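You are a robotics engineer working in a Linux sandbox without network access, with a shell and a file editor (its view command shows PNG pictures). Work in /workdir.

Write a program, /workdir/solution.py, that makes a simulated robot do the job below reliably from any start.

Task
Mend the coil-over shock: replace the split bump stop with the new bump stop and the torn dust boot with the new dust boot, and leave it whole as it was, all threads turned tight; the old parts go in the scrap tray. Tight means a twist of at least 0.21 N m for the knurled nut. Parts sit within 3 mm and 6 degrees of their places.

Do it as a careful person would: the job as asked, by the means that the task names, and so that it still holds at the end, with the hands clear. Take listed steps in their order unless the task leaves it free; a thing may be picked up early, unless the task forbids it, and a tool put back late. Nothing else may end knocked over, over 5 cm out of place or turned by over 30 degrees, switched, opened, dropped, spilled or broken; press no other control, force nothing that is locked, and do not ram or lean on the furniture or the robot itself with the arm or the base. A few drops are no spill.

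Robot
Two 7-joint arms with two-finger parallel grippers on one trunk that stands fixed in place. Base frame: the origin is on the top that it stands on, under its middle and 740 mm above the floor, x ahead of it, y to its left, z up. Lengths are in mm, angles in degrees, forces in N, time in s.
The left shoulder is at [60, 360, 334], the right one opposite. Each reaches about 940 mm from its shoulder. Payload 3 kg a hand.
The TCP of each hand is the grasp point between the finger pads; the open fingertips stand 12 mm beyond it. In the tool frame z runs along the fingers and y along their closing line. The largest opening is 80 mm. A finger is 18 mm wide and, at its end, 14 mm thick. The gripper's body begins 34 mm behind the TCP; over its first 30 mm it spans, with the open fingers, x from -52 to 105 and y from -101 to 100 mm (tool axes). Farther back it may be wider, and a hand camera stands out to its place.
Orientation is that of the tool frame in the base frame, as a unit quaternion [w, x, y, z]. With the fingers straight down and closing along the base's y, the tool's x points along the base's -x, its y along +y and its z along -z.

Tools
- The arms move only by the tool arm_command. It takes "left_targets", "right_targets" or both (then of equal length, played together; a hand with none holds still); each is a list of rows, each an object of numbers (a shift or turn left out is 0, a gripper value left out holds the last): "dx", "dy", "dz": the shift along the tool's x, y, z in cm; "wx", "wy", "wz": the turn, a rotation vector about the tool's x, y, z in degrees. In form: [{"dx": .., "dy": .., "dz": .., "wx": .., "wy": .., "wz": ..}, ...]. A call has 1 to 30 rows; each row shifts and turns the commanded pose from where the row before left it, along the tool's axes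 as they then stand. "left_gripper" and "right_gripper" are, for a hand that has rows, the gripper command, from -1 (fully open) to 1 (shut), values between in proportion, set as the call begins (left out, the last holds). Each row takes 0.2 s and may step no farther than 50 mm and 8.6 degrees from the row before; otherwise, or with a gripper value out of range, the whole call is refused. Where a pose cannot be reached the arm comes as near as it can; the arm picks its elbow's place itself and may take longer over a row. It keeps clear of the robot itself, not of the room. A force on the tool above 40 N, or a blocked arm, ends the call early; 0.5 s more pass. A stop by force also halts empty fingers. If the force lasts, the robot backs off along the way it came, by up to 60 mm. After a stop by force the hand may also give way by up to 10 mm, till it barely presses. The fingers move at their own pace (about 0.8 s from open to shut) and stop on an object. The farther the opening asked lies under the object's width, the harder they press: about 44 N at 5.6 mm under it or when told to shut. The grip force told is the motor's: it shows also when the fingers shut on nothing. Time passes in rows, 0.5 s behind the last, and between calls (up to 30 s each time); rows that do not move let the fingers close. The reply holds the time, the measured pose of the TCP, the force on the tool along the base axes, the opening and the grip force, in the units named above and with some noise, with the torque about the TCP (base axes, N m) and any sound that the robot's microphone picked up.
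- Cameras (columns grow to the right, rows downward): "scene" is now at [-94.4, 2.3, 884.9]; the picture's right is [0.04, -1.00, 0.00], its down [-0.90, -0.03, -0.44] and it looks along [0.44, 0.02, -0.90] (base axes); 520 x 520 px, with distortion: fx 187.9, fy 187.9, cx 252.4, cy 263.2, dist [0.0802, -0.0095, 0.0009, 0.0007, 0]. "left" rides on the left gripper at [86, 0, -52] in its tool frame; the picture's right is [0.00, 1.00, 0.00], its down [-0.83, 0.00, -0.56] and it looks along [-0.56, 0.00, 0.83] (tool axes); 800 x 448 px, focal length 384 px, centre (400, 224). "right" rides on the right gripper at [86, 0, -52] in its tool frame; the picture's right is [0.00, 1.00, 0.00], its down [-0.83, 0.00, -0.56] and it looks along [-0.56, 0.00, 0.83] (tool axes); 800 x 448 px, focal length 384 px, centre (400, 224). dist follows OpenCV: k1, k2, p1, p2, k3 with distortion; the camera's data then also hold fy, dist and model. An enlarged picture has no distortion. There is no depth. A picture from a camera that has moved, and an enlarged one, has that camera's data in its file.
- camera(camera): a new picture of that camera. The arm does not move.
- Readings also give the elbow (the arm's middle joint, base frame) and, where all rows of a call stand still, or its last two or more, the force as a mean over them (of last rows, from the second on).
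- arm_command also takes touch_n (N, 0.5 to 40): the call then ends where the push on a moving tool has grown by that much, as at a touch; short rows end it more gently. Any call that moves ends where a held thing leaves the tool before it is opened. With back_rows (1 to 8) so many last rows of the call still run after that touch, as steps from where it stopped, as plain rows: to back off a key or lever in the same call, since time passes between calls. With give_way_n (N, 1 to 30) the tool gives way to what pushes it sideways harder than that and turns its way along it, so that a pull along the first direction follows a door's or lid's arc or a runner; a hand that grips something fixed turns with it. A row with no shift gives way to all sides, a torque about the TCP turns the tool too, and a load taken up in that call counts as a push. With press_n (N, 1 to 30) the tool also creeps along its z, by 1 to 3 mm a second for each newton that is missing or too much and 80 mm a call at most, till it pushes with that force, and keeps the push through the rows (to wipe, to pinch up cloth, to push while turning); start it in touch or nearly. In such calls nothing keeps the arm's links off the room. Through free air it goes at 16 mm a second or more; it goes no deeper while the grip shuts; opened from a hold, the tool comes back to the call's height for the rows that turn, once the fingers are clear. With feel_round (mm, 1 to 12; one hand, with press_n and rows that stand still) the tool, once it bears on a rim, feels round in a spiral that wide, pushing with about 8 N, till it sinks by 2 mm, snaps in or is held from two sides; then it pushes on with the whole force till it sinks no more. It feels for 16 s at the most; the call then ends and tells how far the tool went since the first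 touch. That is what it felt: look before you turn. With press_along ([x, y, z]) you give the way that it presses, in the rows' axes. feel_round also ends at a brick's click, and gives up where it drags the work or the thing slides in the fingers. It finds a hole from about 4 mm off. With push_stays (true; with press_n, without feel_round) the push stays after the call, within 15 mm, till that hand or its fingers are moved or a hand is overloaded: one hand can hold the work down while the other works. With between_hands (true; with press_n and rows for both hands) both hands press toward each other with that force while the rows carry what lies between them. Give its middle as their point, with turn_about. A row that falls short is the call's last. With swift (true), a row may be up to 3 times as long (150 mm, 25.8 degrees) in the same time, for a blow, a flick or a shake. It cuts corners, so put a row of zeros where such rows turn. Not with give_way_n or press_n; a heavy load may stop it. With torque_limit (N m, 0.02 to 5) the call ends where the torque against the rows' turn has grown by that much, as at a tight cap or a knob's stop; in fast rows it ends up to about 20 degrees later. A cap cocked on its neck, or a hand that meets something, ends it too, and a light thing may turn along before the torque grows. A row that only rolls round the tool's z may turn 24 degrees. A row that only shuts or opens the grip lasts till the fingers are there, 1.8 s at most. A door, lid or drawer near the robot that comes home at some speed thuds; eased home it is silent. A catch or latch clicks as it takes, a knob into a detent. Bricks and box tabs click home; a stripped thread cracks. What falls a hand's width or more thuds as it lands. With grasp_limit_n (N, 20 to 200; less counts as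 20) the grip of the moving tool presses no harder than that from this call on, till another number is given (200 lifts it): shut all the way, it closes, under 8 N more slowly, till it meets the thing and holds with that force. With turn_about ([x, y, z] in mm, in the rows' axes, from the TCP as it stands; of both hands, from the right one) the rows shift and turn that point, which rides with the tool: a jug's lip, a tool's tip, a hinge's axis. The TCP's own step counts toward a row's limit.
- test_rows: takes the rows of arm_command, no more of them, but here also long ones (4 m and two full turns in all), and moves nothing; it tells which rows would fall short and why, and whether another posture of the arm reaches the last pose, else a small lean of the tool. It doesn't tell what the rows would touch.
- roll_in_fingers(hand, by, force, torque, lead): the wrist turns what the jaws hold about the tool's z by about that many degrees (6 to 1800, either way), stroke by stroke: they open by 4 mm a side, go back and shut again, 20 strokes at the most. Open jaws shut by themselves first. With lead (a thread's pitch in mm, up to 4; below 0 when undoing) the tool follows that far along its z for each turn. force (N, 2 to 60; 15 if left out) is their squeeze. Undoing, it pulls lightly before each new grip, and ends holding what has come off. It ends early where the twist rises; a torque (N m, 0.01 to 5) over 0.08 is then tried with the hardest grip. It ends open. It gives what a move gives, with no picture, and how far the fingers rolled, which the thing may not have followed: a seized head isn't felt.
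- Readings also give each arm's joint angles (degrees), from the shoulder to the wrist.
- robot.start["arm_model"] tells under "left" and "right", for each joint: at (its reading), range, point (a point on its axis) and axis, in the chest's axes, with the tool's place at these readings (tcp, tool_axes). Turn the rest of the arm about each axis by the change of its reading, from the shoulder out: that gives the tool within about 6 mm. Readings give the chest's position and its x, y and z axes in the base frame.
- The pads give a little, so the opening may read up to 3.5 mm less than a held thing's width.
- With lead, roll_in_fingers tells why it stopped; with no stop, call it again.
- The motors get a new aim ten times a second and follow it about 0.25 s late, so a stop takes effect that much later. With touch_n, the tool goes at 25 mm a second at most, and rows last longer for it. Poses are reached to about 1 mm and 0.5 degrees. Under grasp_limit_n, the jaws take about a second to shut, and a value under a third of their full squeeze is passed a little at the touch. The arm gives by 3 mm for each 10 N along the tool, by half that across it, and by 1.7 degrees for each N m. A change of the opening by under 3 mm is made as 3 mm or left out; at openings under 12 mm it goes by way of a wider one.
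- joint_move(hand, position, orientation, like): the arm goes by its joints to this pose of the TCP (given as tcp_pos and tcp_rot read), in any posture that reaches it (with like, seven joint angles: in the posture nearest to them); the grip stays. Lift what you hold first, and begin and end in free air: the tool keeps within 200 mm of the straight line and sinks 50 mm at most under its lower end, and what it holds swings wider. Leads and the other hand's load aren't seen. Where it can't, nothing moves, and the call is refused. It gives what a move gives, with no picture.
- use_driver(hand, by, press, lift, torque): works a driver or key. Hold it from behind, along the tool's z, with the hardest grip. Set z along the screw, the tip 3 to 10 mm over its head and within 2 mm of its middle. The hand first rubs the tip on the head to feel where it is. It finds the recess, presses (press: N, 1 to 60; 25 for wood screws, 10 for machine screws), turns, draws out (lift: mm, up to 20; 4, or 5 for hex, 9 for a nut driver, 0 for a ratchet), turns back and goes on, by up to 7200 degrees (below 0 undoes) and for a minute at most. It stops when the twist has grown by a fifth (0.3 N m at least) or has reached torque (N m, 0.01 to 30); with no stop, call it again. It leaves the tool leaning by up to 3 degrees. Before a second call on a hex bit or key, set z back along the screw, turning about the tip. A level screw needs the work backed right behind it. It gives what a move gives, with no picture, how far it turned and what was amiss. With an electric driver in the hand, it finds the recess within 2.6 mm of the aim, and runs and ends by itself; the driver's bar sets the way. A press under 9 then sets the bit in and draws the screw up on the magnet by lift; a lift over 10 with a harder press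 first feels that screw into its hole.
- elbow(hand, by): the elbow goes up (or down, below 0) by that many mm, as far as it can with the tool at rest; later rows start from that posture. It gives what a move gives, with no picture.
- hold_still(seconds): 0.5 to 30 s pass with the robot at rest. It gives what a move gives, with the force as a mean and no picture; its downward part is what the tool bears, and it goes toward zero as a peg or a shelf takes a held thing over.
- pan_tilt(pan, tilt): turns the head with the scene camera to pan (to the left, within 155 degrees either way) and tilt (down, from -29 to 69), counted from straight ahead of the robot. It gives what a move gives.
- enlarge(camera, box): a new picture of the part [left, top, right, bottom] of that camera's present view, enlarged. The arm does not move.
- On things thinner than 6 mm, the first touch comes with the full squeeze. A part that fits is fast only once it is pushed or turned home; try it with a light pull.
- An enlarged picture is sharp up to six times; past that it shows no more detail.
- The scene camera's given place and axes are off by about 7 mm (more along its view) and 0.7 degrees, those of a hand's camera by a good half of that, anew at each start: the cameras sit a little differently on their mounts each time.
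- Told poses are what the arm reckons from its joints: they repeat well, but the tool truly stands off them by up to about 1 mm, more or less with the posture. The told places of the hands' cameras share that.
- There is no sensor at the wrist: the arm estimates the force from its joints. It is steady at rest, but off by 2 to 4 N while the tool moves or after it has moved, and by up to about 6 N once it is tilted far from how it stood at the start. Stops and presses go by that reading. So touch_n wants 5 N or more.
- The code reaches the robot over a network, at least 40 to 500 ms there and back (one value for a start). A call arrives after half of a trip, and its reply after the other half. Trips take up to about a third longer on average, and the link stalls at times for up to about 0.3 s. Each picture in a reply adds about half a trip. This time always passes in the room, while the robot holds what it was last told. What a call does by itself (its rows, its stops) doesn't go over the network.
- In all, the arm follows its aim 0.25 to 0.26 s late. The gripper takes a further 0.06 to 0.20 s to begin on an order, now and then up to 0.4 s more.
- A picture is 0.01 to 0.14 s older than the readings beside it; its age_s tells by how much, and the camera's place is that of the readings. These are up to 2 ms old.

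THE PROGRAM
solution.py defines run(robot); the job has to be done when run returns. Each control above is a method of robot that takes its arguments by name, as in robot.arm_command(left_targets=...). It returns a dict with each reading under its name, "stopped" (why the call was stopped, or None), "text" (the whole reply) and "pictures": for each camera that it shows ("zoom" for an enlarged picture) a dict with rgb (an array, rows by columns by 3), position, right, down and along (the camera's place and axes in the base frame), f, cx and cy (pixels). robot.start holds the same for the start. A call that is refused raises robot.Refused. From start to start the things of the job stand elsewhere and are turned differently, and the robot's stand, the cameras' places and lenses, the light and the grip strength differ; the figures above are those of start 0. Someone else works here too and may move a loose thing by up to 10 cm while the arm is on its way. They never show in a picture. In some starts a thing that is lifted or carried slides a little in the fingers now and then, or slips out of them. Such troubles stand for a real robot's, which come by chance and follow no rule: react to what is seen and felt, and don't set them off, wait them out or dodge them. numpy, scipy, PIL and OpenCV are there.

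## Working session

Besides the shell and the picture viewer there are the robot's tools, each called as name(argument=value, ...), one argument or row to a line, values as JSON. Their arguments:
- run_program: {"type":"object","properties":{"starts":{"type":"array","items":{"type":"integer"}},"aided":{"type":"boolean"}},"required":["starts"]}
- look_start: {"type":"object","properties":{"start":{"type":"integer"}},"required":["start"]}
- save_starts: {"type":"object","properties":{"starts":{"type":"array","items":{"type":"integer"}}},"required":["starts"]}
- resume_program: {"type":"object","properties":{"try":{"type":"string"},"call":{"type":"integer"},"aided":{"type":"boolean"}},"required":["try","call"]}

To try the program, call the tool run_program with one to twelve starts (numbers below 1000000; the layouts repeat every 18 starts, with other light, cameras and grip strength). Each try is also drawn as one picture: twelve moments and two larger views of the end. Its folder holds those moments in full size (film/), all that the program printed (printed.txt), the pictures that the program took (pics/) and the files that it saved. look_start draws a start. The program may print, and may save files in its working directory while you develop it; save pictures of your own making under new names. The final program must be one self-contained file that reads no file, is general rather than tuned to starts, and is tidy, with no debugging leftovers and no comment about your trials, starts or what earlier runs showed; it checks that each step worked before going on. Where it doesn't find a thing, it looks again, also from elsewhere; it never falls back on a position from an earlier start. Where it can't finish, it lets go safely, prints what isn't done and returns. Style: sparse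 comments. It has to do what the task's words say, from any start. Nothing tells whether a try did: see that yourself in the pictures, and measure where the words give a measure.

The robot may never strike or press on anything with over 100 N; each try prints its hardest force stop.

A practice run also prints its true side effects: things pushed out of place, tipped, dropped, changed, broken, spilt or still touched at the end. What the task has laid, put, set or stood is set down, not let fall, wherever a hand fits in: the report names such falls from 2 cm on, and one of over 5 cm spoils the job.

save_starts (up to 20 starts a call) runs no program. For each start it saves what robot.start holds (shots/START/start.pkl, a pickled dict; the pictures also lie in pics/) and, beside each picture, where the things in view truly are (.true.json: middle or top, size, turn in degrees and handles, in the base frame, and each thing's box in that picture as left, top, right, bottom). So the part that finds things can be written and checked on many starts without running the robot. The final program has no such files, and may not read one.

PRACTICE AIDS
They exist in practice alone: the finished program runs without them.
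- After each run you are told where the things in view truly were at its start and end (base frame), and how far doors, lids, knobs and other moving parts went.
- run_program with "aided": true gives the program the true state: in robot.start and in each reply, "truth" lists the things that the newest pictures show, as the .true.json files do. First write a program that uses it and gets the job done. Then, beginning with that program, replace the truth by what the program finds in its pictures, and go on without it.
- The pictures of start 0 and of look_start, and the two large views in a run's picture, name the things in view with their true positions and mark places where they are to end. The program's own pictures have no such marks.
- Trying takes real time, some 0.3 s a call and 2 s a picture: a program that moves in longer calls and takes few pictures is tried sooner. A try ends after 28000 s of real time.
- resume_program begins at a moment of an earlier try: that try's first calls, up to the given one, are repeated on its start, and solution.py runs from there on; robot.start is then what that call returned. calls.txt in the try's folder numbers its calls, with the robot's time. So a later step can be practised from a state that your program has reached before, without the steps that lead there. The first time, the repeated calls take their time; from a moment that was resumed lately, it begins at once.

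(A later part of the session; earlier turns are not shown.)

```bash
cd /workdir && sh dev/mk.sh final && wc -l solution.py && cat dev/mk.sh && sed -n 1,420p solution.py
```

```text
1650 solution.py
1650 solution.py
cd /workdir
python3 - "$@" <<'P'
import glob,sys,json,pickle
text="\n\n\n".join(open(f).read().strip("\n") for f in sorted(glob.glob("src/*.py")))+"\n"
a=sys.argv
if a[1]!="final": text+=open("dev/trace.py").read()
if a[1]=="drop": text+=f"\nSEED={a[2]}\nCHANCE={a[3]}\n"+open("dev/drop.py").read()
if a[1]=="resume":
    L=[json.loads(l) for l in open(f"runs/{a[2]}/log.jsonl")]; L=[d for d in L if d['kind']=='pic' and d['call']<=int(a[3])]
    H=[d for d in L if d['side']!='scene']; e={k:v for k,v in L[-1].items() if k!='truth'}
    last={d['side']:d for d in H}; n=int(a[2].split('start')[1])%18
    sh={s:([d for d in H if d['side']==s and any(d['lens'])] or [None])[-1] for s in last}
    lens={s:sh[s]['lens'] if sh[s] else [0]*6 for s in last}
    import re
    for l in open(f"runs/{a[2]}/trace.txt"):
        m=re.search(r"calibrated (\w+) (\[.*?\]) (\[.*?\])",l)
        if m and not sh[m[1]]: lens[m[1]]=eval(m[2]); sh[m[1]]={'shock':[eval(m[3]),e['shock'][1]]}
    S=dict(arm_model=pickle.load(open(f"shots/{n}/start.pkl","rb"))['arm_model'],entry=e,side=H[-1]['side'],lens=lens,shocks={s:sh[s]['shock'] for s in sh},count=int(a[4]))
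    text+=f"\nSTATE={S!r}\n"+(open(a[5]).read() if len(a)>5 else "")+"\n"+open("dev/resume.py").read()
open("solution.py","w").write(text)
compile(text,"solution.py","exec")
P
wc -l solution.py
"""Renews the bump stop and the dust boot of a coil-over shock.

Lengths are in mm and angles in degrees. A hand's stance is five numbers: its TCP, its heading
(the way from the fingers to the wrist, seen from above) and its lean (0 is fingers straight down).
"""
from copy import copy
from dataclasses import dataclass, replace
from functools import partial
from typing import NamedTuple

import cv2
import numpy as np
from scipy.spatial.transform import Rotation

UP = np.array([0.0, 0.0, 1.0])


class Halt(Exception):
    """The job cannot go on."""


class Retry(Exception):
    """This attempt at a step failed and the hand is free to make another."""


def turn(vector):
    return Rotation.from_rotvec(np.radians(vector)).as_matrix()


def attitude(heading, lean):
    heading, lean = np.broadcast_arrays(heading, lean)
    yaw = turn(np.multiply.outer(heading, UP))
    pitch = turn(np.multiply.outer(lean, [0.0, 1.0, 0.0]))
    return yaw @ pitch @ np.diag([-1.0, 1.0, -1.0])


def at(xy, z):
    return np.array([xy[0], xy[1], z], float)


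def stances(tcps, headings, leans):
    return np.stack(np.broadcast_arrays(*np.moveaxis(tcps, -1, 0), headings, leans), -1).astype(float)


def first(items):
    return items[0]


def length(vector):
    return np.linalg.norm(vector, axis=-1)


def bearing(vector):
    vector = np.asarray(vector)
    return np.degrees(np.arctan2(vector[..., 1], vector[..., 0]))


def wrap(angle):
    return (angle + 180) % 360 - 180


def circle(angles):
    """Outward and forward unit vectors on a level circle."""
    c, s = np.cos(angles), np.sin(angles)
    return np.stack([c, s, 0 * c], -1), np.stack([-s, c, 0 * c], -1)


def ring(radius, z, count):
    return radius * circle(np.linspace(0, 2 * np.pi, count, endpoint=False))[0] + z * UP


def rectangle(x, y, z):
    return np.array([[x, y, z], [-x, y, z], [-x, -y, z], [x, -y, z]], float)


def lattice(step, *reaches):
    """Shifts up to these reaches along each axis."""
    lines = [step * np.arange(-int(reach / step), int(reach / step) + 1) for reach in reaches]
    return np.stack(np.meshgrid(*lines), -1).reshape(-1, len(reaches))


def solve(misses, values, doubt, weights, spread):
    """Robust least squares that holds each value near zero as far as its doubt asks."""
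    slopes = np.stack([misses(values + 0.01 * unit) - misses(values) for unit in np.eye(len(values))], 1) / 0.01
    for _ in range(5):
        now = misses(values)
        weighted = slopes.T * weights / (1 + (now / spread) ** 2) ** 2 / 4
        values = values - np.linalg.solve(weighted @ slopes + np.diag(doubt ** -2), weighted @ now + values / doubt ** 2)
    return values


class Arm:
    """One arm: its kinematics, its commanded pose and its moves."""
    TCP_IN_CAMERA = np.array([0, 42.2, 91.6])

    def __init__(self, robot, side):
        self.robot, self.side = robot, side
        self.sign = 1 if side == "left" else -1
        model, chest = robot.start["arm_model"][side], np.array(robot.start["chest position"])
        self.zero, self.limits = np.array(model["at"]), np.array(model["range"])
        self.pivots, self.axes = np.array(model["point"]) + chest, np.array(model["axis"])
        self.zero_tcp, self.zero_tool = np.array(model["tcp"]) + chest, np.array(model["tool_axes"]).T
        self.shoulder = self.pivots[0, :2]
        self.lens, self.offset, self.shock = np.zeros(6), np.zeros(3), None
        self.in_the_way, self.balked = [], []
        self.note(robot.start)
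        self.aim, self.aim_tool = self.tcp, self.tool
        self.heading, self.lean = float(bearing(-self.tool[:, 0])), 0.0

    @property
    def stance(self):
        return stances(self.aim, self.heading, self.lean)

    def note(self, reply):
        w, x, y, z = reply[self.side + "_tcp_rot"]
        self.tool = Rotation.from_quat([x, y, z, w]).as_matrix()
        self.tcp = reply[self.side + "_tcp_pos"] + self.offset
        self.twist = reply[self.side + "_moment"][2]
        self.width = reply[self.side + "_width"]
        self.joints = np.array(reply[self.side + "_joint angles"], float)
        return reply["stopped"] or ""

    def follow(self, camera):
        """The told places of the TCP and of the hand's camera disagree a little; the camera's is the one to go by."""
        change = camera.outward(self.TCP_IN_CAMERA) - self.tcp
        self.tcp, self.offset, self.aim = self.tcp + change, self.offset + change / 2, self.aim + change / 2

    def forward(self, joints):
        rot, shift = np.tile(np.eye(3), (len(joints), 1, 1)), np.zeros((len(joints), 3))
        pivots, axes = [], []
        for i, (pivot, axis) in enumerate(zip(self.pivots, self.axes)):
            pivots.append(rot @ pivot + shift)
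            axes.append(rot @ axis)
            rot = rot @ turn(np.outer(joints[:, i] - self.zero[i], axis))
            shift = pivots[-1] - rot @ pivot
        return rot @ self.zero_tcp + shift, rot @ self.zero_tool, np.stack(pivots, 1), np.stack(axes, 1)

    def inverse(self, wanted):
        """Elbow-up joint angles for many stances, and how far each stays from the joint limits."""
        tcps, headings, leans = wanted[:, :3], wanted[:, 3], wanted[:, 4]
        azimuth = bearing(tcps[:, :2] - self.shoulder)
        joints = np.tile([0.0, 20, 0, 115, 0, 80, 0], (len(tcps), 1))
        joints[:, 0], joints[:, 6] = -self.sign * azimuth, self.sign * (headings - azimuth)
        tools, (low, high) = attitude(headings, leans), self.limits.T
        for step in range(22):
            tcp, tool, pivots, axes = self.forward(joints)
            spin = Rotation.from_matrix(tools @ tool.transpose(0, 2, 1)).as_rotvec()
            error = np.hstack([(tcps - tcp) / 300, spin])
            jac = np.concatenate([np.cross(axes, tcp[:, None] - pivots) / 300, axes], 2).transpose(0, 2, 1)
            ease = -0.3 * ((2 * joints - low - high) / (high - low)) ** 7
            ease[:, 2] -= 0.3 * np.radians(joints[:, 2])
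            ease *= step < 17
            rest = error[..., None] - jac @ ease[..., None]
            solved = np.linalg.solve(jac @ jac.transpose(0, 2, 1) + 1e-3 * np.eye(6), rest)
            change = np.degrees((jac.transpose(0, 2, 1) @ solved)[..., 0] + ease)
            change /= np.maximum(1, np.abs(change).max(1, keepdims=True) / 25)
            joints = np.clip(joints + change, low, high)
        spare = np.minimum(joints - low, high - joints).min(1)
        return joints, np.where(length(error) < 0.005, spare, -1)

    def headings(self, xy, step=10):
        """The headings that the wrist can take over a place."""
        return bearing(xy[:2] - self.shoulder) + self.sign * np.arange(-190, 101, step)

    def path(self, start, end, pace, extra_swing=0):
        """Stances from one to another, on an arc about the shoulder."""
        ends = np.array([start, end])
        offsets = ends[:, :2] - self.shoulder
        ends[:, 0], ends[:, 1] = length(offsets), np.radians(bearing(offsets))
        change = ends[1] - ends[0]
        way = length(change[:3] * [1, ends[:, 0].max(), 1])
        count = int(max(way / pace, (length(change[3:]) + extra_swing) / 8)) + 1
        steps = np.r_[0.5 + np.arange(count), count] if count > 3 else 1 + np.arange(count)
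        path = ends[0] + np.outer(steps / count, change)
        path[:, :2] = self.shoulder + path[:, :1] * np.c_[np.cos(path[:, 1]), np.sin(path[:, 1])]
        return path

    def command(self, rows, opening=None, **options):
        if opening is not None:
            options[self.side + "_gripper"] = float(np.clip(1 - opening / 40, -1, 1))
        rows = [{key: float(value) for key, value in row.items()} for row in rows]
        return self.note(self.robot.arm_command(**{self.side + "_targets": rows}, **options))

    def move(self, goal, pace=45, **options):
        """Goes to a stance or to a bare TCP; returns why the arm stopped short, or an empty string."""
        end = np.r_[goal, self.stance[len(goal):]]
        askew = Rotation.from_matrix(self.aim_tool @ attitude(self.heading, self.lean).T).as_rotvec(degrees=True)
        path = self.path(self.stance, end, pace, length(askew))
        tools = turn(np.linspace(askew, 0, len(path) + 1)[1:]) @ attitude(path[:, 3], path[:, 4])
        rows, tcp, tool = [], self.aim, self.aim_tool
        for next_tcp, next_tool in zip(path[:, :3], tools):
            spin = Rotation.from_matrix(tool.T @ next_tool).as_rotvec(degrees=True)
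            rows.append(dict(zip(("dx", "dy", "dz", "wx", "wy", "wz"), np.r_[tool.T @ (next_tcp - tcp) / 10, spin])))
            tcp, tool = next_tcp, next_tool
        for start in range(0, len(rows), 30):
            stopped = self.command(rows[start:start + 30], **options)
            if stopped:
                break
        if stopped:
            nearest = np.argmin(length(path[:, :3] - self.tcp) + 100 * length(tools - self.tool).sum(1))
            self.heading, self.lean = path[nearest, 3:]
            if "row's line" in stopped and length(end[:2] - self.aim[:2]) < 2:
                self.aim, self.aim_tool = at(end, self.tcp[2]), tool
            else:
                self.adopt(1)
        else:
            self.aim, self.aim_tool, self.heading, self.lean = tcp, tool, *end[3:]
            if length(self.tcp - tcp) > 1.5:
                self.note(self.robot.hold_still(seconds=0.5))
            self.adopt(0.35 if length(self.tcp - tcp) < 1.5 else 1)
        return stopped

    def adopt(self, share):
        """Rows count from the commanded pose, which the arm does not tell: keep it near the measured one."""
        spin = Rotation.from_matrix(self.tool @ self.aim_tool.T).as_rotvec(degrees=True)
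        self.aim = self.aim + share * (self.tcp - self.aim)
        self.aim_tool = turn(share * spin) @ self.aim_tool

    def roll(self, angle, lead=0.0, pace=24, **options):
        """Turns the upright hand about the vertical, rising by lead a turn; a positive angle undoes a thread."""
        count = int(abs(angle) / pace) + 1
        stopped = self.command([{"wz": -angle / count, "dz": -lead * angle / count / 3600}] * count, **options)
        if stopped:
            angle = np.sign(angle) * ((np.sign(angle) * (bearing(-self.tool[:, 0]) - self.heading) + 20) % 360 - 20)
        self.heading += angle
        self.aim, self.aim_tool = self.aim + UP * lead * angle / 360, turn(UP * angle) @ self.aim_tool
        if stopped or "press_n" in options:
            self.adopt(1)
        return stopped

    def tug(self, way):
        """Pulls upward by so much; tells whether the hand rose freely, and goes back if it did not."""
        before = self.tcp[2]
        self.command([{"dz": -way / 20}] * 2)
        if self.tcp[2] - before > 1.7:
            self.adopt(1)
            return True
        self.command([{"dz": way / 10}])
        return False

    def feel_in(self, force):
        """Presses down and feels round till what is held sinks."""
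        self.command([{"dx": 0}] * 5, press_n=force, feel_round=2, press_along=(-self.tool[2]).tolist())
        self.adopt(1)

    def grip(self, opening, **options):
        self.command([{"dx": 0}], opening, **options)

    def pinch(self, opening):
        """Closes on something soft, again if need be, till the jaws come to rest close to this opening."""
        for _ in range(6):
            self.grip(opening + 10)
            self.grip(opening + 0.5, grasp_limit_n=20)
            widths = []
            for _ in range(4):
                self.note(self.robot.hold_still(seconds=0.5))
                widths.append(self.width)
            if np.abs(np.array(widths[1:]) - opening).max() < 0.9:
                return


@dataclass
class Block:
    """An upright obstacle: a box with rounded edges whose near face may slope back."""
    centre: np.ndarray
    top: float
    half: tuple = (0, 0)
    radius: float = 0
    yaw: float = 0
    slope: float = 0

    def distance(self, points):
        local = (points - at(self.centre, 0)) @ turn(UP * self.yaw)
        x, y, z = np.moveaxis(local, -1, 0)
        front = (self.slope * z - x - self.half[0]) / np.hypot(1, self.slope)
        along, across = np.maximum(front, x - self.half[0]), np.abs(y) - self.half[1]
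        side = np.hypot(np.maximum(along, 0), np.maximum(across, 0)) + np.minimum(np.maximum(along, across), 0)
        side, above = side - self.radius, z - self.top
        return np.hypot(np.maximum(side, 0), np.maximum(above, 0)) + np.minimum(np.maximum(side, above), 0)


ROBOT_BLOCKS = [
    Block(np.array([0, 0]), 75, radius=52),
    Block(np.array([10, 0]), 112, half=(66, 30)),
    Block(np.array([-50, 0]), 900, half=(75, 35)),
    Block(np.array([25, 360]), 420, half=(30, 10), radius=90),
    Block(np.array([25, -360]), 420, half=(30, 10), radius=90),
]


def box_points(*spans):
    """Points on the faces of a box."""
    lines = [np.linspace(a, b, int(abs(b - a) / 17) + 2) for a, b in spans]
    points = np.stack(np.meshgrid(*lines), -1).reshape(-1, 3)
    return points[np.any([np.isin(points[:, i], span) for i, span in enumerate(spans)], 0)]


def finger_points(opening):
    """Points on the two fingers, in the tool frame."""
    section = (0, 11), (7, 11), (14, 11), (0, -8), (18, -8), (28, -22), (36, -36)
    return np.array([[[x, side * (opening / 2 + y), z] for x in (-9, 0, 9) for y, z in section] for side in (-1, 1)])


def jaw_points(opening):
    """The fingers and the gap that their tips close over."""
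    return np.vstack([*finger_points(opening), lattice(1, 1, 6, 0) * (9, opening / 13, 0) + (0, 0, 11)])


PALM = np.vstack([
    box_points((-18, 18), (-101, 101), (-37, -38)), box_points((-29, 29), (-101, 101), (-75, -105)),
    box_points((-52, -28), (-15, 15), (-48, -84)), box_points((76, 113), (-22, 22), (-53, -87)),
    np.linspace((28, 0, -90), (85, 0, -70), 5), ring(50, -105, 12), ring(72, -120, 12), ring(72, -160, 12),
])


def link_points(pivots):
    """Centres of balls of 65 mm radius that cover an arm from its elbow to its wrist."""
    elbow, wrist, flange = pivots[:, 3], pivots[:, 5], pivots[:, 6]
    return np.stack([elbow + s * (wrist - elbow) for s in np.linspace(0, 1, 6)] + [(wrist + flange) / 2], 1)


def depth(points, lean):
    """How far below the TCP these points of the tool frame reach at a lean."""
    return -(points @ attitude(0, lean)[2]).min()


def clearance(arm, wanted, points, blocks):
    """For each stance, the least room round the hand's points and the wrist; very low where out of reach."""
    joints, spare = arm.inverse(wanted)
    tcps = wanted[:, :3]
    points = tcps[:, None] + np.vstack([points, PALM]) @ attitude(wanted[:, 3], wanted[:, 4]).transpose(0, 2, 1)
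    _, _, pivots, axes = arm.forward(joints)
    links = link_points(pivots)
    forearm = np.hstack([links[:, 3:], links[:, 4:6] - 60 * arm.sign * axes[:, 5:6]])  # it bulges to one side
    room = np.minimum(4 * points[:, -len(PALM):, 2].min(1), links[..., 2].min(1) - 65)
    for block in blocks + ROBOT_BLOCKS:
        near = block.distance(tcps) < 260
        if near.any():
            room[near] = np.minimum(room[near], block.distance(points[near]).min(1))
        room = np.minimum(room, block.distance(forearm).min(1) - 65)
    for ball in arm.in_the_way:
        room = np.minimum(room, np.minimum(length(points - ball).min(1), length(links - ball).min(1) - 95) - 110)
    return np.where(spare > 6, np.minimum(room, 2 * spare), -100)


@dataclass
class Pose:
    """Where a thing's foot is and how it is turned; its own z is its axis."""
    foot: np.ndarray
    frame: np.ndarray

    @classmethod
    def upright(cls, foot, yaw=0.0):
        return cls(np.array(foot, float), turn(UP * yaw))

    @property
    def axis(self):
        return self.frame[:, 2]

    @property
    def tilt(self):
        return np.degrees(np.arccos(np.clip(self.axis[2], -1, 1)))

    @property
    def yaw(self):
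        return bearing(self.frame[:, 0])

    def point(self, height):
        return self.foot + height * self.axis

    def outward(self, points):
        return points @ self.frame.T + self.foot

    def inward(self, points):
        return (points - self.foot) @ np.linalg.inv(self.frame).T

    def moved(self, shift, rotation=np.eye(3), about=np.zeros(3)):
        return Pose(rotation @ (self.foot - about) + about + shift, rotation @ self.frame)

    def flipped(self, height):
        return Pose(self.point(height), self.frame * (-1, 1, -1))


class Lathe:
    """A solid of revolution, given by the corners (radius, height) of its section."""
    yaws, spin = (0,), 0.01

    def __init__(self, *corners):
        self.corners = np.array(corners, float)
        self.section = np.zeros((800, 200), np.uint8)
        cv2.fillPoly(self.section, [np.round(self.corners * 4).astype(np.int32)], 1)
        self.section = cv2.erode(self.section, np.ones((3, 3)))

    def contains(self, points):
        rows = np.clip(np.round(points[..., 2] * 4), 0, 799).astype(int)
        columns = np.minimum(np.round(length(points[..., :2]) * 4), 199).astype(int)
        return (self.section[rows, columns] > 0) & (points[..., 2] > 0)

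    def likenesses(self, pose):
        """Poses that are easily mistaken for this one."""
        return [pose.flipped(self.corners[:, 1].max())]

    def edges(self, eye):
        """Points and tangents of the rims and of the outline as seen from the eye."""
        points, tangents = [], []
        for (r, z), (next_r, next_z) in zip(self.corners, np.roll(self.corners, -1, 0)):
            out, forward = circle(np.linspace(0, 2 * np.pi, int(16 + 1.5 * r) * (r > 0), endpoint=False))
            points.append(r * out + z * UP)
            tangents.append(forward)
            if abs(next_z - z) < 2:
                continue
            flare = (next_r - r) / (next_z - z)
            cosine = (r + flare * (eye[2] - z)) / (length(eye[:2]) + 1e-6)
            if abs(cosine) < 1:
                count = int(abs(next_z - z) / 2)
                heights = (np.arange(count)[:, None] + 0.5) / count * (next_z - z)
                for out in circle(np.arctan2(eye[1], eye[0]) + np.array([-1, 1]) * np.arccos(cosine))[0]:
                    points.append(r * out + z * UP + heights * (flare * out + UP))
                    tangents.append(np.tile(flare * out + UP, (count, 1)))
        return np.vstack(points), np.vstack(tangents)
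```

run_program(
  starts=[100,101,102,103,104,105,106,107,108,109,110,111],
)

```text
start 100: the program ran to its end; ended at 715 s after 467 calls; force stops 0; side effects: none; picture: runs/040_start100/film.png
truly, at the start (base frame, mm): new bump stop middle [322.0, -408.0, 13.0], turned 90.0 degrees; new dust boot middle [311.0, -123.0, 44.0], turned 152.0 degrees; coil spring middle [330.0, 0.0, 114.0], turned -90.0 degrees; spring top cap middle [330.0, 0.0, 169.0], turned -90.0 degrees; knurled nut middle [330.0, 0.0, 188.0], turned -90.0 degrees; torn dust boot middle [330.0, 0.0, 106.0], turned -90.0 degrees; w scrap top [256.0, 235.0, 4.0], turned -60.0 degrees; leaflet middle [536.0, -269.0, 133.0], turned -102.0 degrees
truly, at the end (base frame, mm): new dust boot middle [330.0, 0.0, 106.0], turned 148.0 degrees; coil spring middle [330.0, 1.0, 114.0], turned -71.0 degrees; spring top cap middle [331.0, 0.0, 168.0], turned -89.0 degrees; knurled nut middle [330.0, 0.0, 187.0], turned -13.0 degrees; split bump stop middle [278.0, 247.0, 17.0], turned -84.0 degrees; torn dust boot middle [244.0, 189.0, 48.0], turned -91.0 degrees; w scrap top [256.0, 235.0, 4.0], turned -60.0 degrees
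Trying again to take off the coil spring: it slipped out of the fingers
Done: the shock has its new bump stop and dust boot, and the old ones are in the scrap tray.

start 101: the program ran to its end; ended at 809 s after 452 calls; force stops 0; side effects: none; picture: runs/040_start101/film.png
truly, at the start (base frame, mm): new bump stop middle [426.0, 144.0, 13.0], turned -11.0 degrees; new dust boot middle [329.0, -145.0, 44.0], turned -166.0 degrees; coil spring middle [330.0, 100.0, 114.0], turned -90.0 degrees; spring top cap middle [330.0, 100.0, 169.0], turned -90.0 degrees; knurled nut middle [330.0, 100.0, 188.0], turned -90.0 degrees; torn dust boot middle [330.0, 100.0, 106.0], turned -90.0 degrees; w scrap top [343.0, 288.0, 4.0], turned -98.0 degrees; leaflet middle [573.0, -95.0, 133.0], turned -87.0 degrees; scrap tray middle [343.0, 288.0, 18.0], turned -98.0 degrees
truly, at the end (base frame, mm): new bump stop middle [330.0, 100.0, 125.0], turned -12.0 degrees; new dust boot middle [330.0, 100.0, 106.0], turned -167.0 degrees; coil spring middle [330.0, 100.0, 114.0], turned -91.0 degrees; spring top cap middle [331.0, 100.0, 168.0], turned -90.0 degrees; knurled nut middle [330.0, 100.0, 187.0], turned 125.0 degrees; split bump stop middle [367.0, 286.0, 17.0], turned -59.0 degrees; torn dust boot middle [302.0, 253.0, 48.0], turned -80.0 degrees
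Done: the shock has its new bump stop and dust boot, and the old ones are in the scrap tray.

start 102: the program ran to its end; ended at 854 s after 446 calls; force stops 0; side effects: none; picture: runs/040_start102/film.png
truly, at the start (base frame, mm): new bump stop middle [293.0, -82.0, 13.0], turned 116.0 degrees; new dust boot middle [151.0, 28.0, 44.0], turned 71.0 degrees; coil spring middle [330.0, 100.0, 114.0], turned -90.0 degrees; spring top cap middle [330.0, 100.0, 169.0], turned -90.0 degrees; knurled nut middle [330.0, 100.0, 188.0], turned -90.0 degrees; torn dust boot middle [330.0, 100.0, 106.0], turned -90.0 degrees; w scrap top [387.0, 397.0, 4.0], turned -105.0 degrees; leaflet middle [603.0, -7.0, 133.0], turned -89.0 degrees; scrap tray middle [387.0, 397.0, 18.0], turned -105.0 degrees
truly, at the end (base frame, mm): new dust boot middle [330.0, 100.0, 106.0], turned 70.0 degrees; coil spring middle [330.0, 100.0, 114.0], turned -90.0 degrees; spring top cap middle [330.0, 100.0, 168.0], turned -86.0 degrees; knurled nut middle [330.0, 100.0, 187.0], turned -65.0 degrees; split bump stop middle [411.0, 391.0, 17.0], turned -30.0 degrees; torn dust boot middle [345.0, 365.0, 48.0], turned -93.0 degrees
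Done: the shock has its new bump stop and dust boot, and the old ones are in the scrap tray.

start 103: the program ran to its end; ended at 796 s after 479 calls; force stops 0; side effects: none; picture: runs/040_start103/film.png
truly, at the start (base frame, mm): new bump stop middle [416.0, -55.0, 13.0], turned 105.0 degrees; new dust boot middle [247.0, 119.0, 44.0], turned -6.0 degrees; coil spring middle [330.0, 50.0, 114.0], turned -90.0 degrees; spring top cap middle [330.0, 50.0, 169.0], turned -90.0 degrees; knurled nut middle [330.0, 50.0, 188.0], turned -90.0 degrees; torn dust boot middle [330.0, 50.0, 106.0], turned -90.0 degrees; w scrap top [304.0, 252.0, 4.0], turned -90.0 degrees; leaflet middle [598.0, -211.0, 133.0], turned -91.0 degrees
truly, at the end (base frame, mm): new dust boot middle [330.0, 50.0, 106.0], turned -8.0 degrees; coil spring middle [330.0, 50.0, 114.0], turned -90.0 degrees; spring top cap middle [330.0, 50.0, 168.0], turned -95.0 degrees; knurled nut middle [330.0, 50.0, 187.0], turned -49.0 degrees; split bump stop middle [328.0, 252.0, 17.0], turned -104.0 degrees; torn dust boot middle [273.0, 211.0, 48.0], turned -87.0 degrees
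Done: the shock has its new bump stop and dust boot, and the old ones are in the scrap tray.

start 104: the program ran to its end; ended at 954 s after 484 calls; force stops 0; side effects: none; picture: runs/040_start104/film.png
truly, at the start (base frame, mm): new bump stop middle [222.0, 42.0, 13.0], turned -62.0 degrees; new dust boot middle [232.0, -94.0, 44.0], turned -101.0 degrees; coil spring middle [330.0, 100.0, 114.0], turned -90.0 degrees; spring top cap middle [330.0, 100.0, 169.0], turned -90.0 degrees; knurled nut middle [330.0, 100.0, 188.0], turned -90.0 degrees; torn dust boot middle [330.0, 100.0, 106.0], turned -90.0 degrees; w scrap top [403.0, 284.0, 4.0], turned -126.0 degrees; leaflet middle [582.0, -94.0, 133.0], turned -93.0 degrees; scrap tray middle [403.0, 284.0, 18.0], turned -126.0 degrees
truly, at the end (base frame, mm): new dust boot middle [330.0, 100.0, 106.0], turned -104.0 degrees; coil spring middle [330.0, 99.0, 114.0], turned -90.0 degrees; spring top cap middle [330.0, 100.0, 168.0], turned -97.0 degrees; knurled nut middle [330.0, 100.0, 187.0], turned 31.0 degrees; split bump stop middle [424.0, 269.0, 17.0], turned -89.0 degrees; torn dust boot middle [351.0, 271.0, 48.0], turned -93.0 degrees; w scrap top [403.0, 284.0, 4.0], turned -126.0 degrees
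Done: the shock has its new bump stop and dust boot, and the old ones are in the scrap tray.

start 105: the program ran to its end; ended at 787 s after 428 calls; force stops 0; side effects: none; picture: runs/040_start105/film.png
truly, at the start (base frame, mm): new bump stop middle [248.0, -112.0, 13.0], turned -60.0 degrees; new dust boot middle [464.0, 35.0, 44.0], turned -88.0 degrees; coil spring middle [280.0, 0.0, 114.0], turned -90.0 degrees; spring top cap middle [280.0, 0.0, 169.0], turned -90.0 degrees; knurled nut middle [280.0, 0.0, 188.0], turned -90.0 degrees; w scrap top [191.0, 193.0, 4.0], turned -118.0 degrees; leaflet middle [551.0, -252.0, 133.0], turned -89.0 degrees
truly, at the end (base frame, mm): new dust boot middle [279.0, 0.0, 106.0], turned -106.0 degrees; coil spring middle [280.0, -1.0, 114.0], turned -90.0 degrees; spring top cap middle [280.0, 0.0, 168.0], turned -90.0 degrees; knurled nut middle [280.0, 0.0, 187.0], turned -45.0 degrees; split bump stop middle [200.0, 159.0, 17.0], turned -92.0 degrees; torn dust boot middle [142.0, 170.0, 48.0], turned -128.0 degrees; w scrap top [191.0, 193.0, 4.0], turned -118.0 degrees
Done: the shock has its new bump stop and dust boot, and the old ones are in the scrap tray.

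start 106: the program ran to its end; ended at 944 s after 532 calls; force stops 0; side effects: none; picture: runs/040_start106/film.png
truly, at the start (base frame, mm): new dust boot middle [207.0, -240.0, 44.0], turned 157.0 degrees; coil spring middle [280.0, -150.0, 114.0], turned -90.0 degrees; spring top cap middle [280.0, -150.0, 169.0], turned -90.0 degrees; knurled nut middle [280.0, -150.0, 188.0], turned -90.0 degrees; torn dust boot middle [280.0, -150.0, 106.0], turned -90.0 degrees; w scrap top [175.0, 139.0, 4.0], turned -83.0 degrees; leaflet middle [528.0, -373.0, 133.0], turned -99.0 degrees
truly, at the end (base frame, mm): new dust boot middle [280.0, -150.0, 106.0], turned -146.0 degrees; coil spring middle [280.0, -150.0, 114.0], turned -90.0 degrees; spring top cap middle [280.0, -150.0, 168.0], turned -90.0 degrees; knurled nut middle [280.0, -150.0, 187.0], turned -11.0 degrees; split bump stop middle [200.0, 143.0, 17.0], turned -90.0 degrees; torn dust boot middle [149.0, 95.0, 48.0], turned -105.0 degrees; w scrap top [175.0, 140.0, 4.0], turned -83.0 degrees; leaflet middle [528.0, -373.0, 133.0], turned -99.0 degrees
Done: the shock has its new bump stop and dust boot, and the old ones are in the scrap tray.

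start 107: the program ran to its end; ended at 682 s after 446 calls; force stops 0; side effects: none; picture: runs/040_start107/film.png
truly, at the start (base frame, mm): new bump stop middle [446.0, -264.0, 13.0], turned 119.0 degrees; new dust boot middle [444.0, -49.0, 44.0], turned 85.0 degrees; coil spring middle [330.0, -100.0, 114.0], turned -90.0 degrees; spring top cap middle [330.0, -100.0, 169.0], turned -90.0 degrees; knurled nut middle [330.0, -100.0, 188.0], turned -90.0 degrees; torn dust boot middle [330.0, -100.0, 106.0], turned -90.0 degrees; w scrap top [273.0, 171.0, 4.0], turned -106.0 degrees; leaflet middle [594.0, -267.0, 133.0], turned -89.0 degrees
truly, at the end (base frame, mm): new dust boot middle [330.0, -100.0, 106.0], turned 84.0 degrees; coil spring middle [330.0, -100.0, 114.0], turned -91.0 degrees; spring top cap middle [330.0, -100.0, 168.0], turned -90.0 degrees; knurled nut middle [330.0, -100.0, 187.0], turned -38.0 degrees; split bump stop middle [297.0, 164.0, 17.0], turned -131.0 degrees; torn dust boot middle [232.0, 143.0, 48.0], turned -93.0 degrees
Done: the shock has its new bump stop and dust boot, and the old ones are in the scrap tray.

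start 108: the program ran to its end; ended at 745 s after 461 calls; force stops 0; side effects: none; picture: runs/040_start108/film.png
truly, at the start (base frame, mm): new bump stop middle [294.0, -146.0, 13.0], turned 115.0 degrees; new dust boot middle [152.0, -3.0, 44.0], turned -106.0 degrees; coil spring middle [280.0, -50.0, 114.0], turned -90.0 degrees; spring top cap middle [280.0, -50.0, 169.0], turned -90.0 degrees; knurled nut middle [280.0, -50.0, 188.0], turned -90.0 degrees; torn dust boot middle [280.0, -50.0, 106.0], turned -90.0 degrees; w scrap top [242.0, 172.0, 4.0], turned -52.0 degrees; leaflet middle [517.0, -319.0, 133.0], turned -98.0 degrees
truly, at the end (base frame, mm): new dust boot middle [280.0, -50.0, 106.0], turned -102.0 degrees; coil spring middle [280.0, -50.0, 114.0], turned -91.0 degrees; spring top cap middle [280.0, -50.0, 168.0], turned -91.0 degrees; knurled nut middle [280.0, -50.0, 187.0], turned -57.0 degrees; split bump stop middle [261.0, 186.0, 17.0], turned -66.0 degrees; torn dust boot middle [193.0, 185.0, 48.0], turned -109.0 degrees; w scrap top [242.0, 172.0, 4.0], turned -52.0 degrees
Done: the shock has its new bump stop and dust boot, and the old ones are in the scrap tray.

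start 109: the program ran to its end; ended at 829 s after 445 calls; force stops 0; side effects: none; picture: runs/040_start109/film.png
truly, at the start (base frame, mm): new bump stop middle [264.0, -68.0, 13.0], turned 19.0 degrees; new dust boot middle [314.0, -150.0, 44.0], turned -133.0 degrees; coil spring middle [330.0, 50.0, 114.0], turned -90.0 degrees; spring top cap middle [330.0, 50.0, 169.0], turned -90.0 degrees; knurled nut middle [330.0, 50.0, 188.0], turned -90.0 degrees; torn dust boot middle [330.0, 50.0, 106.0], turned -90.0 degrees; w scrap top [348.0, 247.0, 4.0], turned -110.0 degrees; leaflet middle [599.0, -57.0, 133.0], turned -94.0 degrees; scrap tray middle [348.0, 247.0, 18.0], turned -110.0 degrees
truly, at the end (base frame, mm): new dust boot middle [330.0, 50.0, 106.0], turned -131.0 degrees; coil spring middle [330.0, 50.0, 114.0], turned -90.0 degrees; spring top cap middle [330.0, 50.0, 168.0], turned -91.0 degrees; knurled nut middle [330.0, 50.0, 187.0], turned -64.0 degrees; split bump stop middle [370.0, 240.0, 17.0], turned -61.0 degrees; torn dust boot middle [305.0, 219.0, 48.0], turned -90.0 degrees
Done: the shock has its new bump stop and dust boot, and the old ones are in the scrap tray.

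start 110: the program ran to its end; ended at 792 s after 468 calls; force stops 0; side effects: none; picture: runs/040_start110/film.png
truly, at the start (base frame, mm): new bump stop middle [294.0, -158.0, 13.0], turned -107.0 degrees; new dust boot middle [258.0, -394.0, 44.0], turned 56.0 degrees; coil spring middle [230.0, -50.0, 114.0], turned -90.0 degrees; spring top cap middle [230.0, -50.0, 169.0], turned -90.0 degrees; knurled nut middle [230.0, -50.0, 188.0], turned -90.0 degrees; w scrap top [327.0, 198.0, 4.0], turned -57.0 degrees; leaflet middle [469.0, -224.0, 133.0], turned -83.0 degrees
truly, at the end (base frame, mm): new dust boot middle [229.0, -51.0, 106.0], turned 54.0 degrees; coil spring middle [230.0, -50.0, 114.0], turned -90.0 degrees; spring top cap middle [230.0, -50.0, 168.0], turned -95.0 degrees; knurled nut middle [230.0, -50.0, 187.0], turned -35.0 degrees; split bump stop middle [347.0, 211.0, 17.0], turned -87.0 degrees; torn dust boot middle [278.0, 217.0, 48.0], turned -91.0 degrees; w scrap top [327.0, 199.0, 4.0], turned -57.0 degrees
Trying again to fit the new bump stop: it is not where it was
Done: the shock has its new bump stop and dust boot, and the old ones are in the scrap tray.

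start 111: the program ran to its end; ended at 859 s after 471 calls; force stops 0; side effects: none; picture: runs/040_start111/film.png
truly, at the start (base frame, mm): new bump stop middle [277.0, -269.0, 13.0], turned -158.0 degrees; new dust boot middle [132.0, -65.0, 44.0], turned -141.0 degrees; coil spring middle [330.0, 0.0, 114.0], turned -90.0 degrees; spring top cap middle [330.0, 0.0, 169.0], turned -90.0 degrees; knurled nut middle [330.0, 0.0, 188.0], turned -90.0 degrees; torn dust boot middle [330.0, 0.0, 106.0], turned -90.0 degrees; w scrap top [296.0, 263.0, 4.0], turned -102.0 degrees; leaflet middle [587.0, -244.0, 133.0], turned -84.0 degrees; scrap tray middle [296.0, 263.0, 18.0], turned -102.0 degrees
truly, at the end (base frame, mm): new dust boot middle [330.0, 0.0, 105.0], turned -144.0 degrees; coil spring middle [329.0, 0.0, 114.0], turned -93.0 degrees; spring top cap middle [330.0, 0.0, 168.0], turned -90.0 degrees; knurled nut middle [330.0, 0.0, 187.0], turned -45.0 degrees; split bump stop middle [318.0, 254.0, 17.0], turned -121.0 degrees; torn dust boot middle [255.0, 232.0, 48.0], turned -92.0 degrees
Done: the shock has its new bump stop and dust boot, and the old ones are in the scrap tray.
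```

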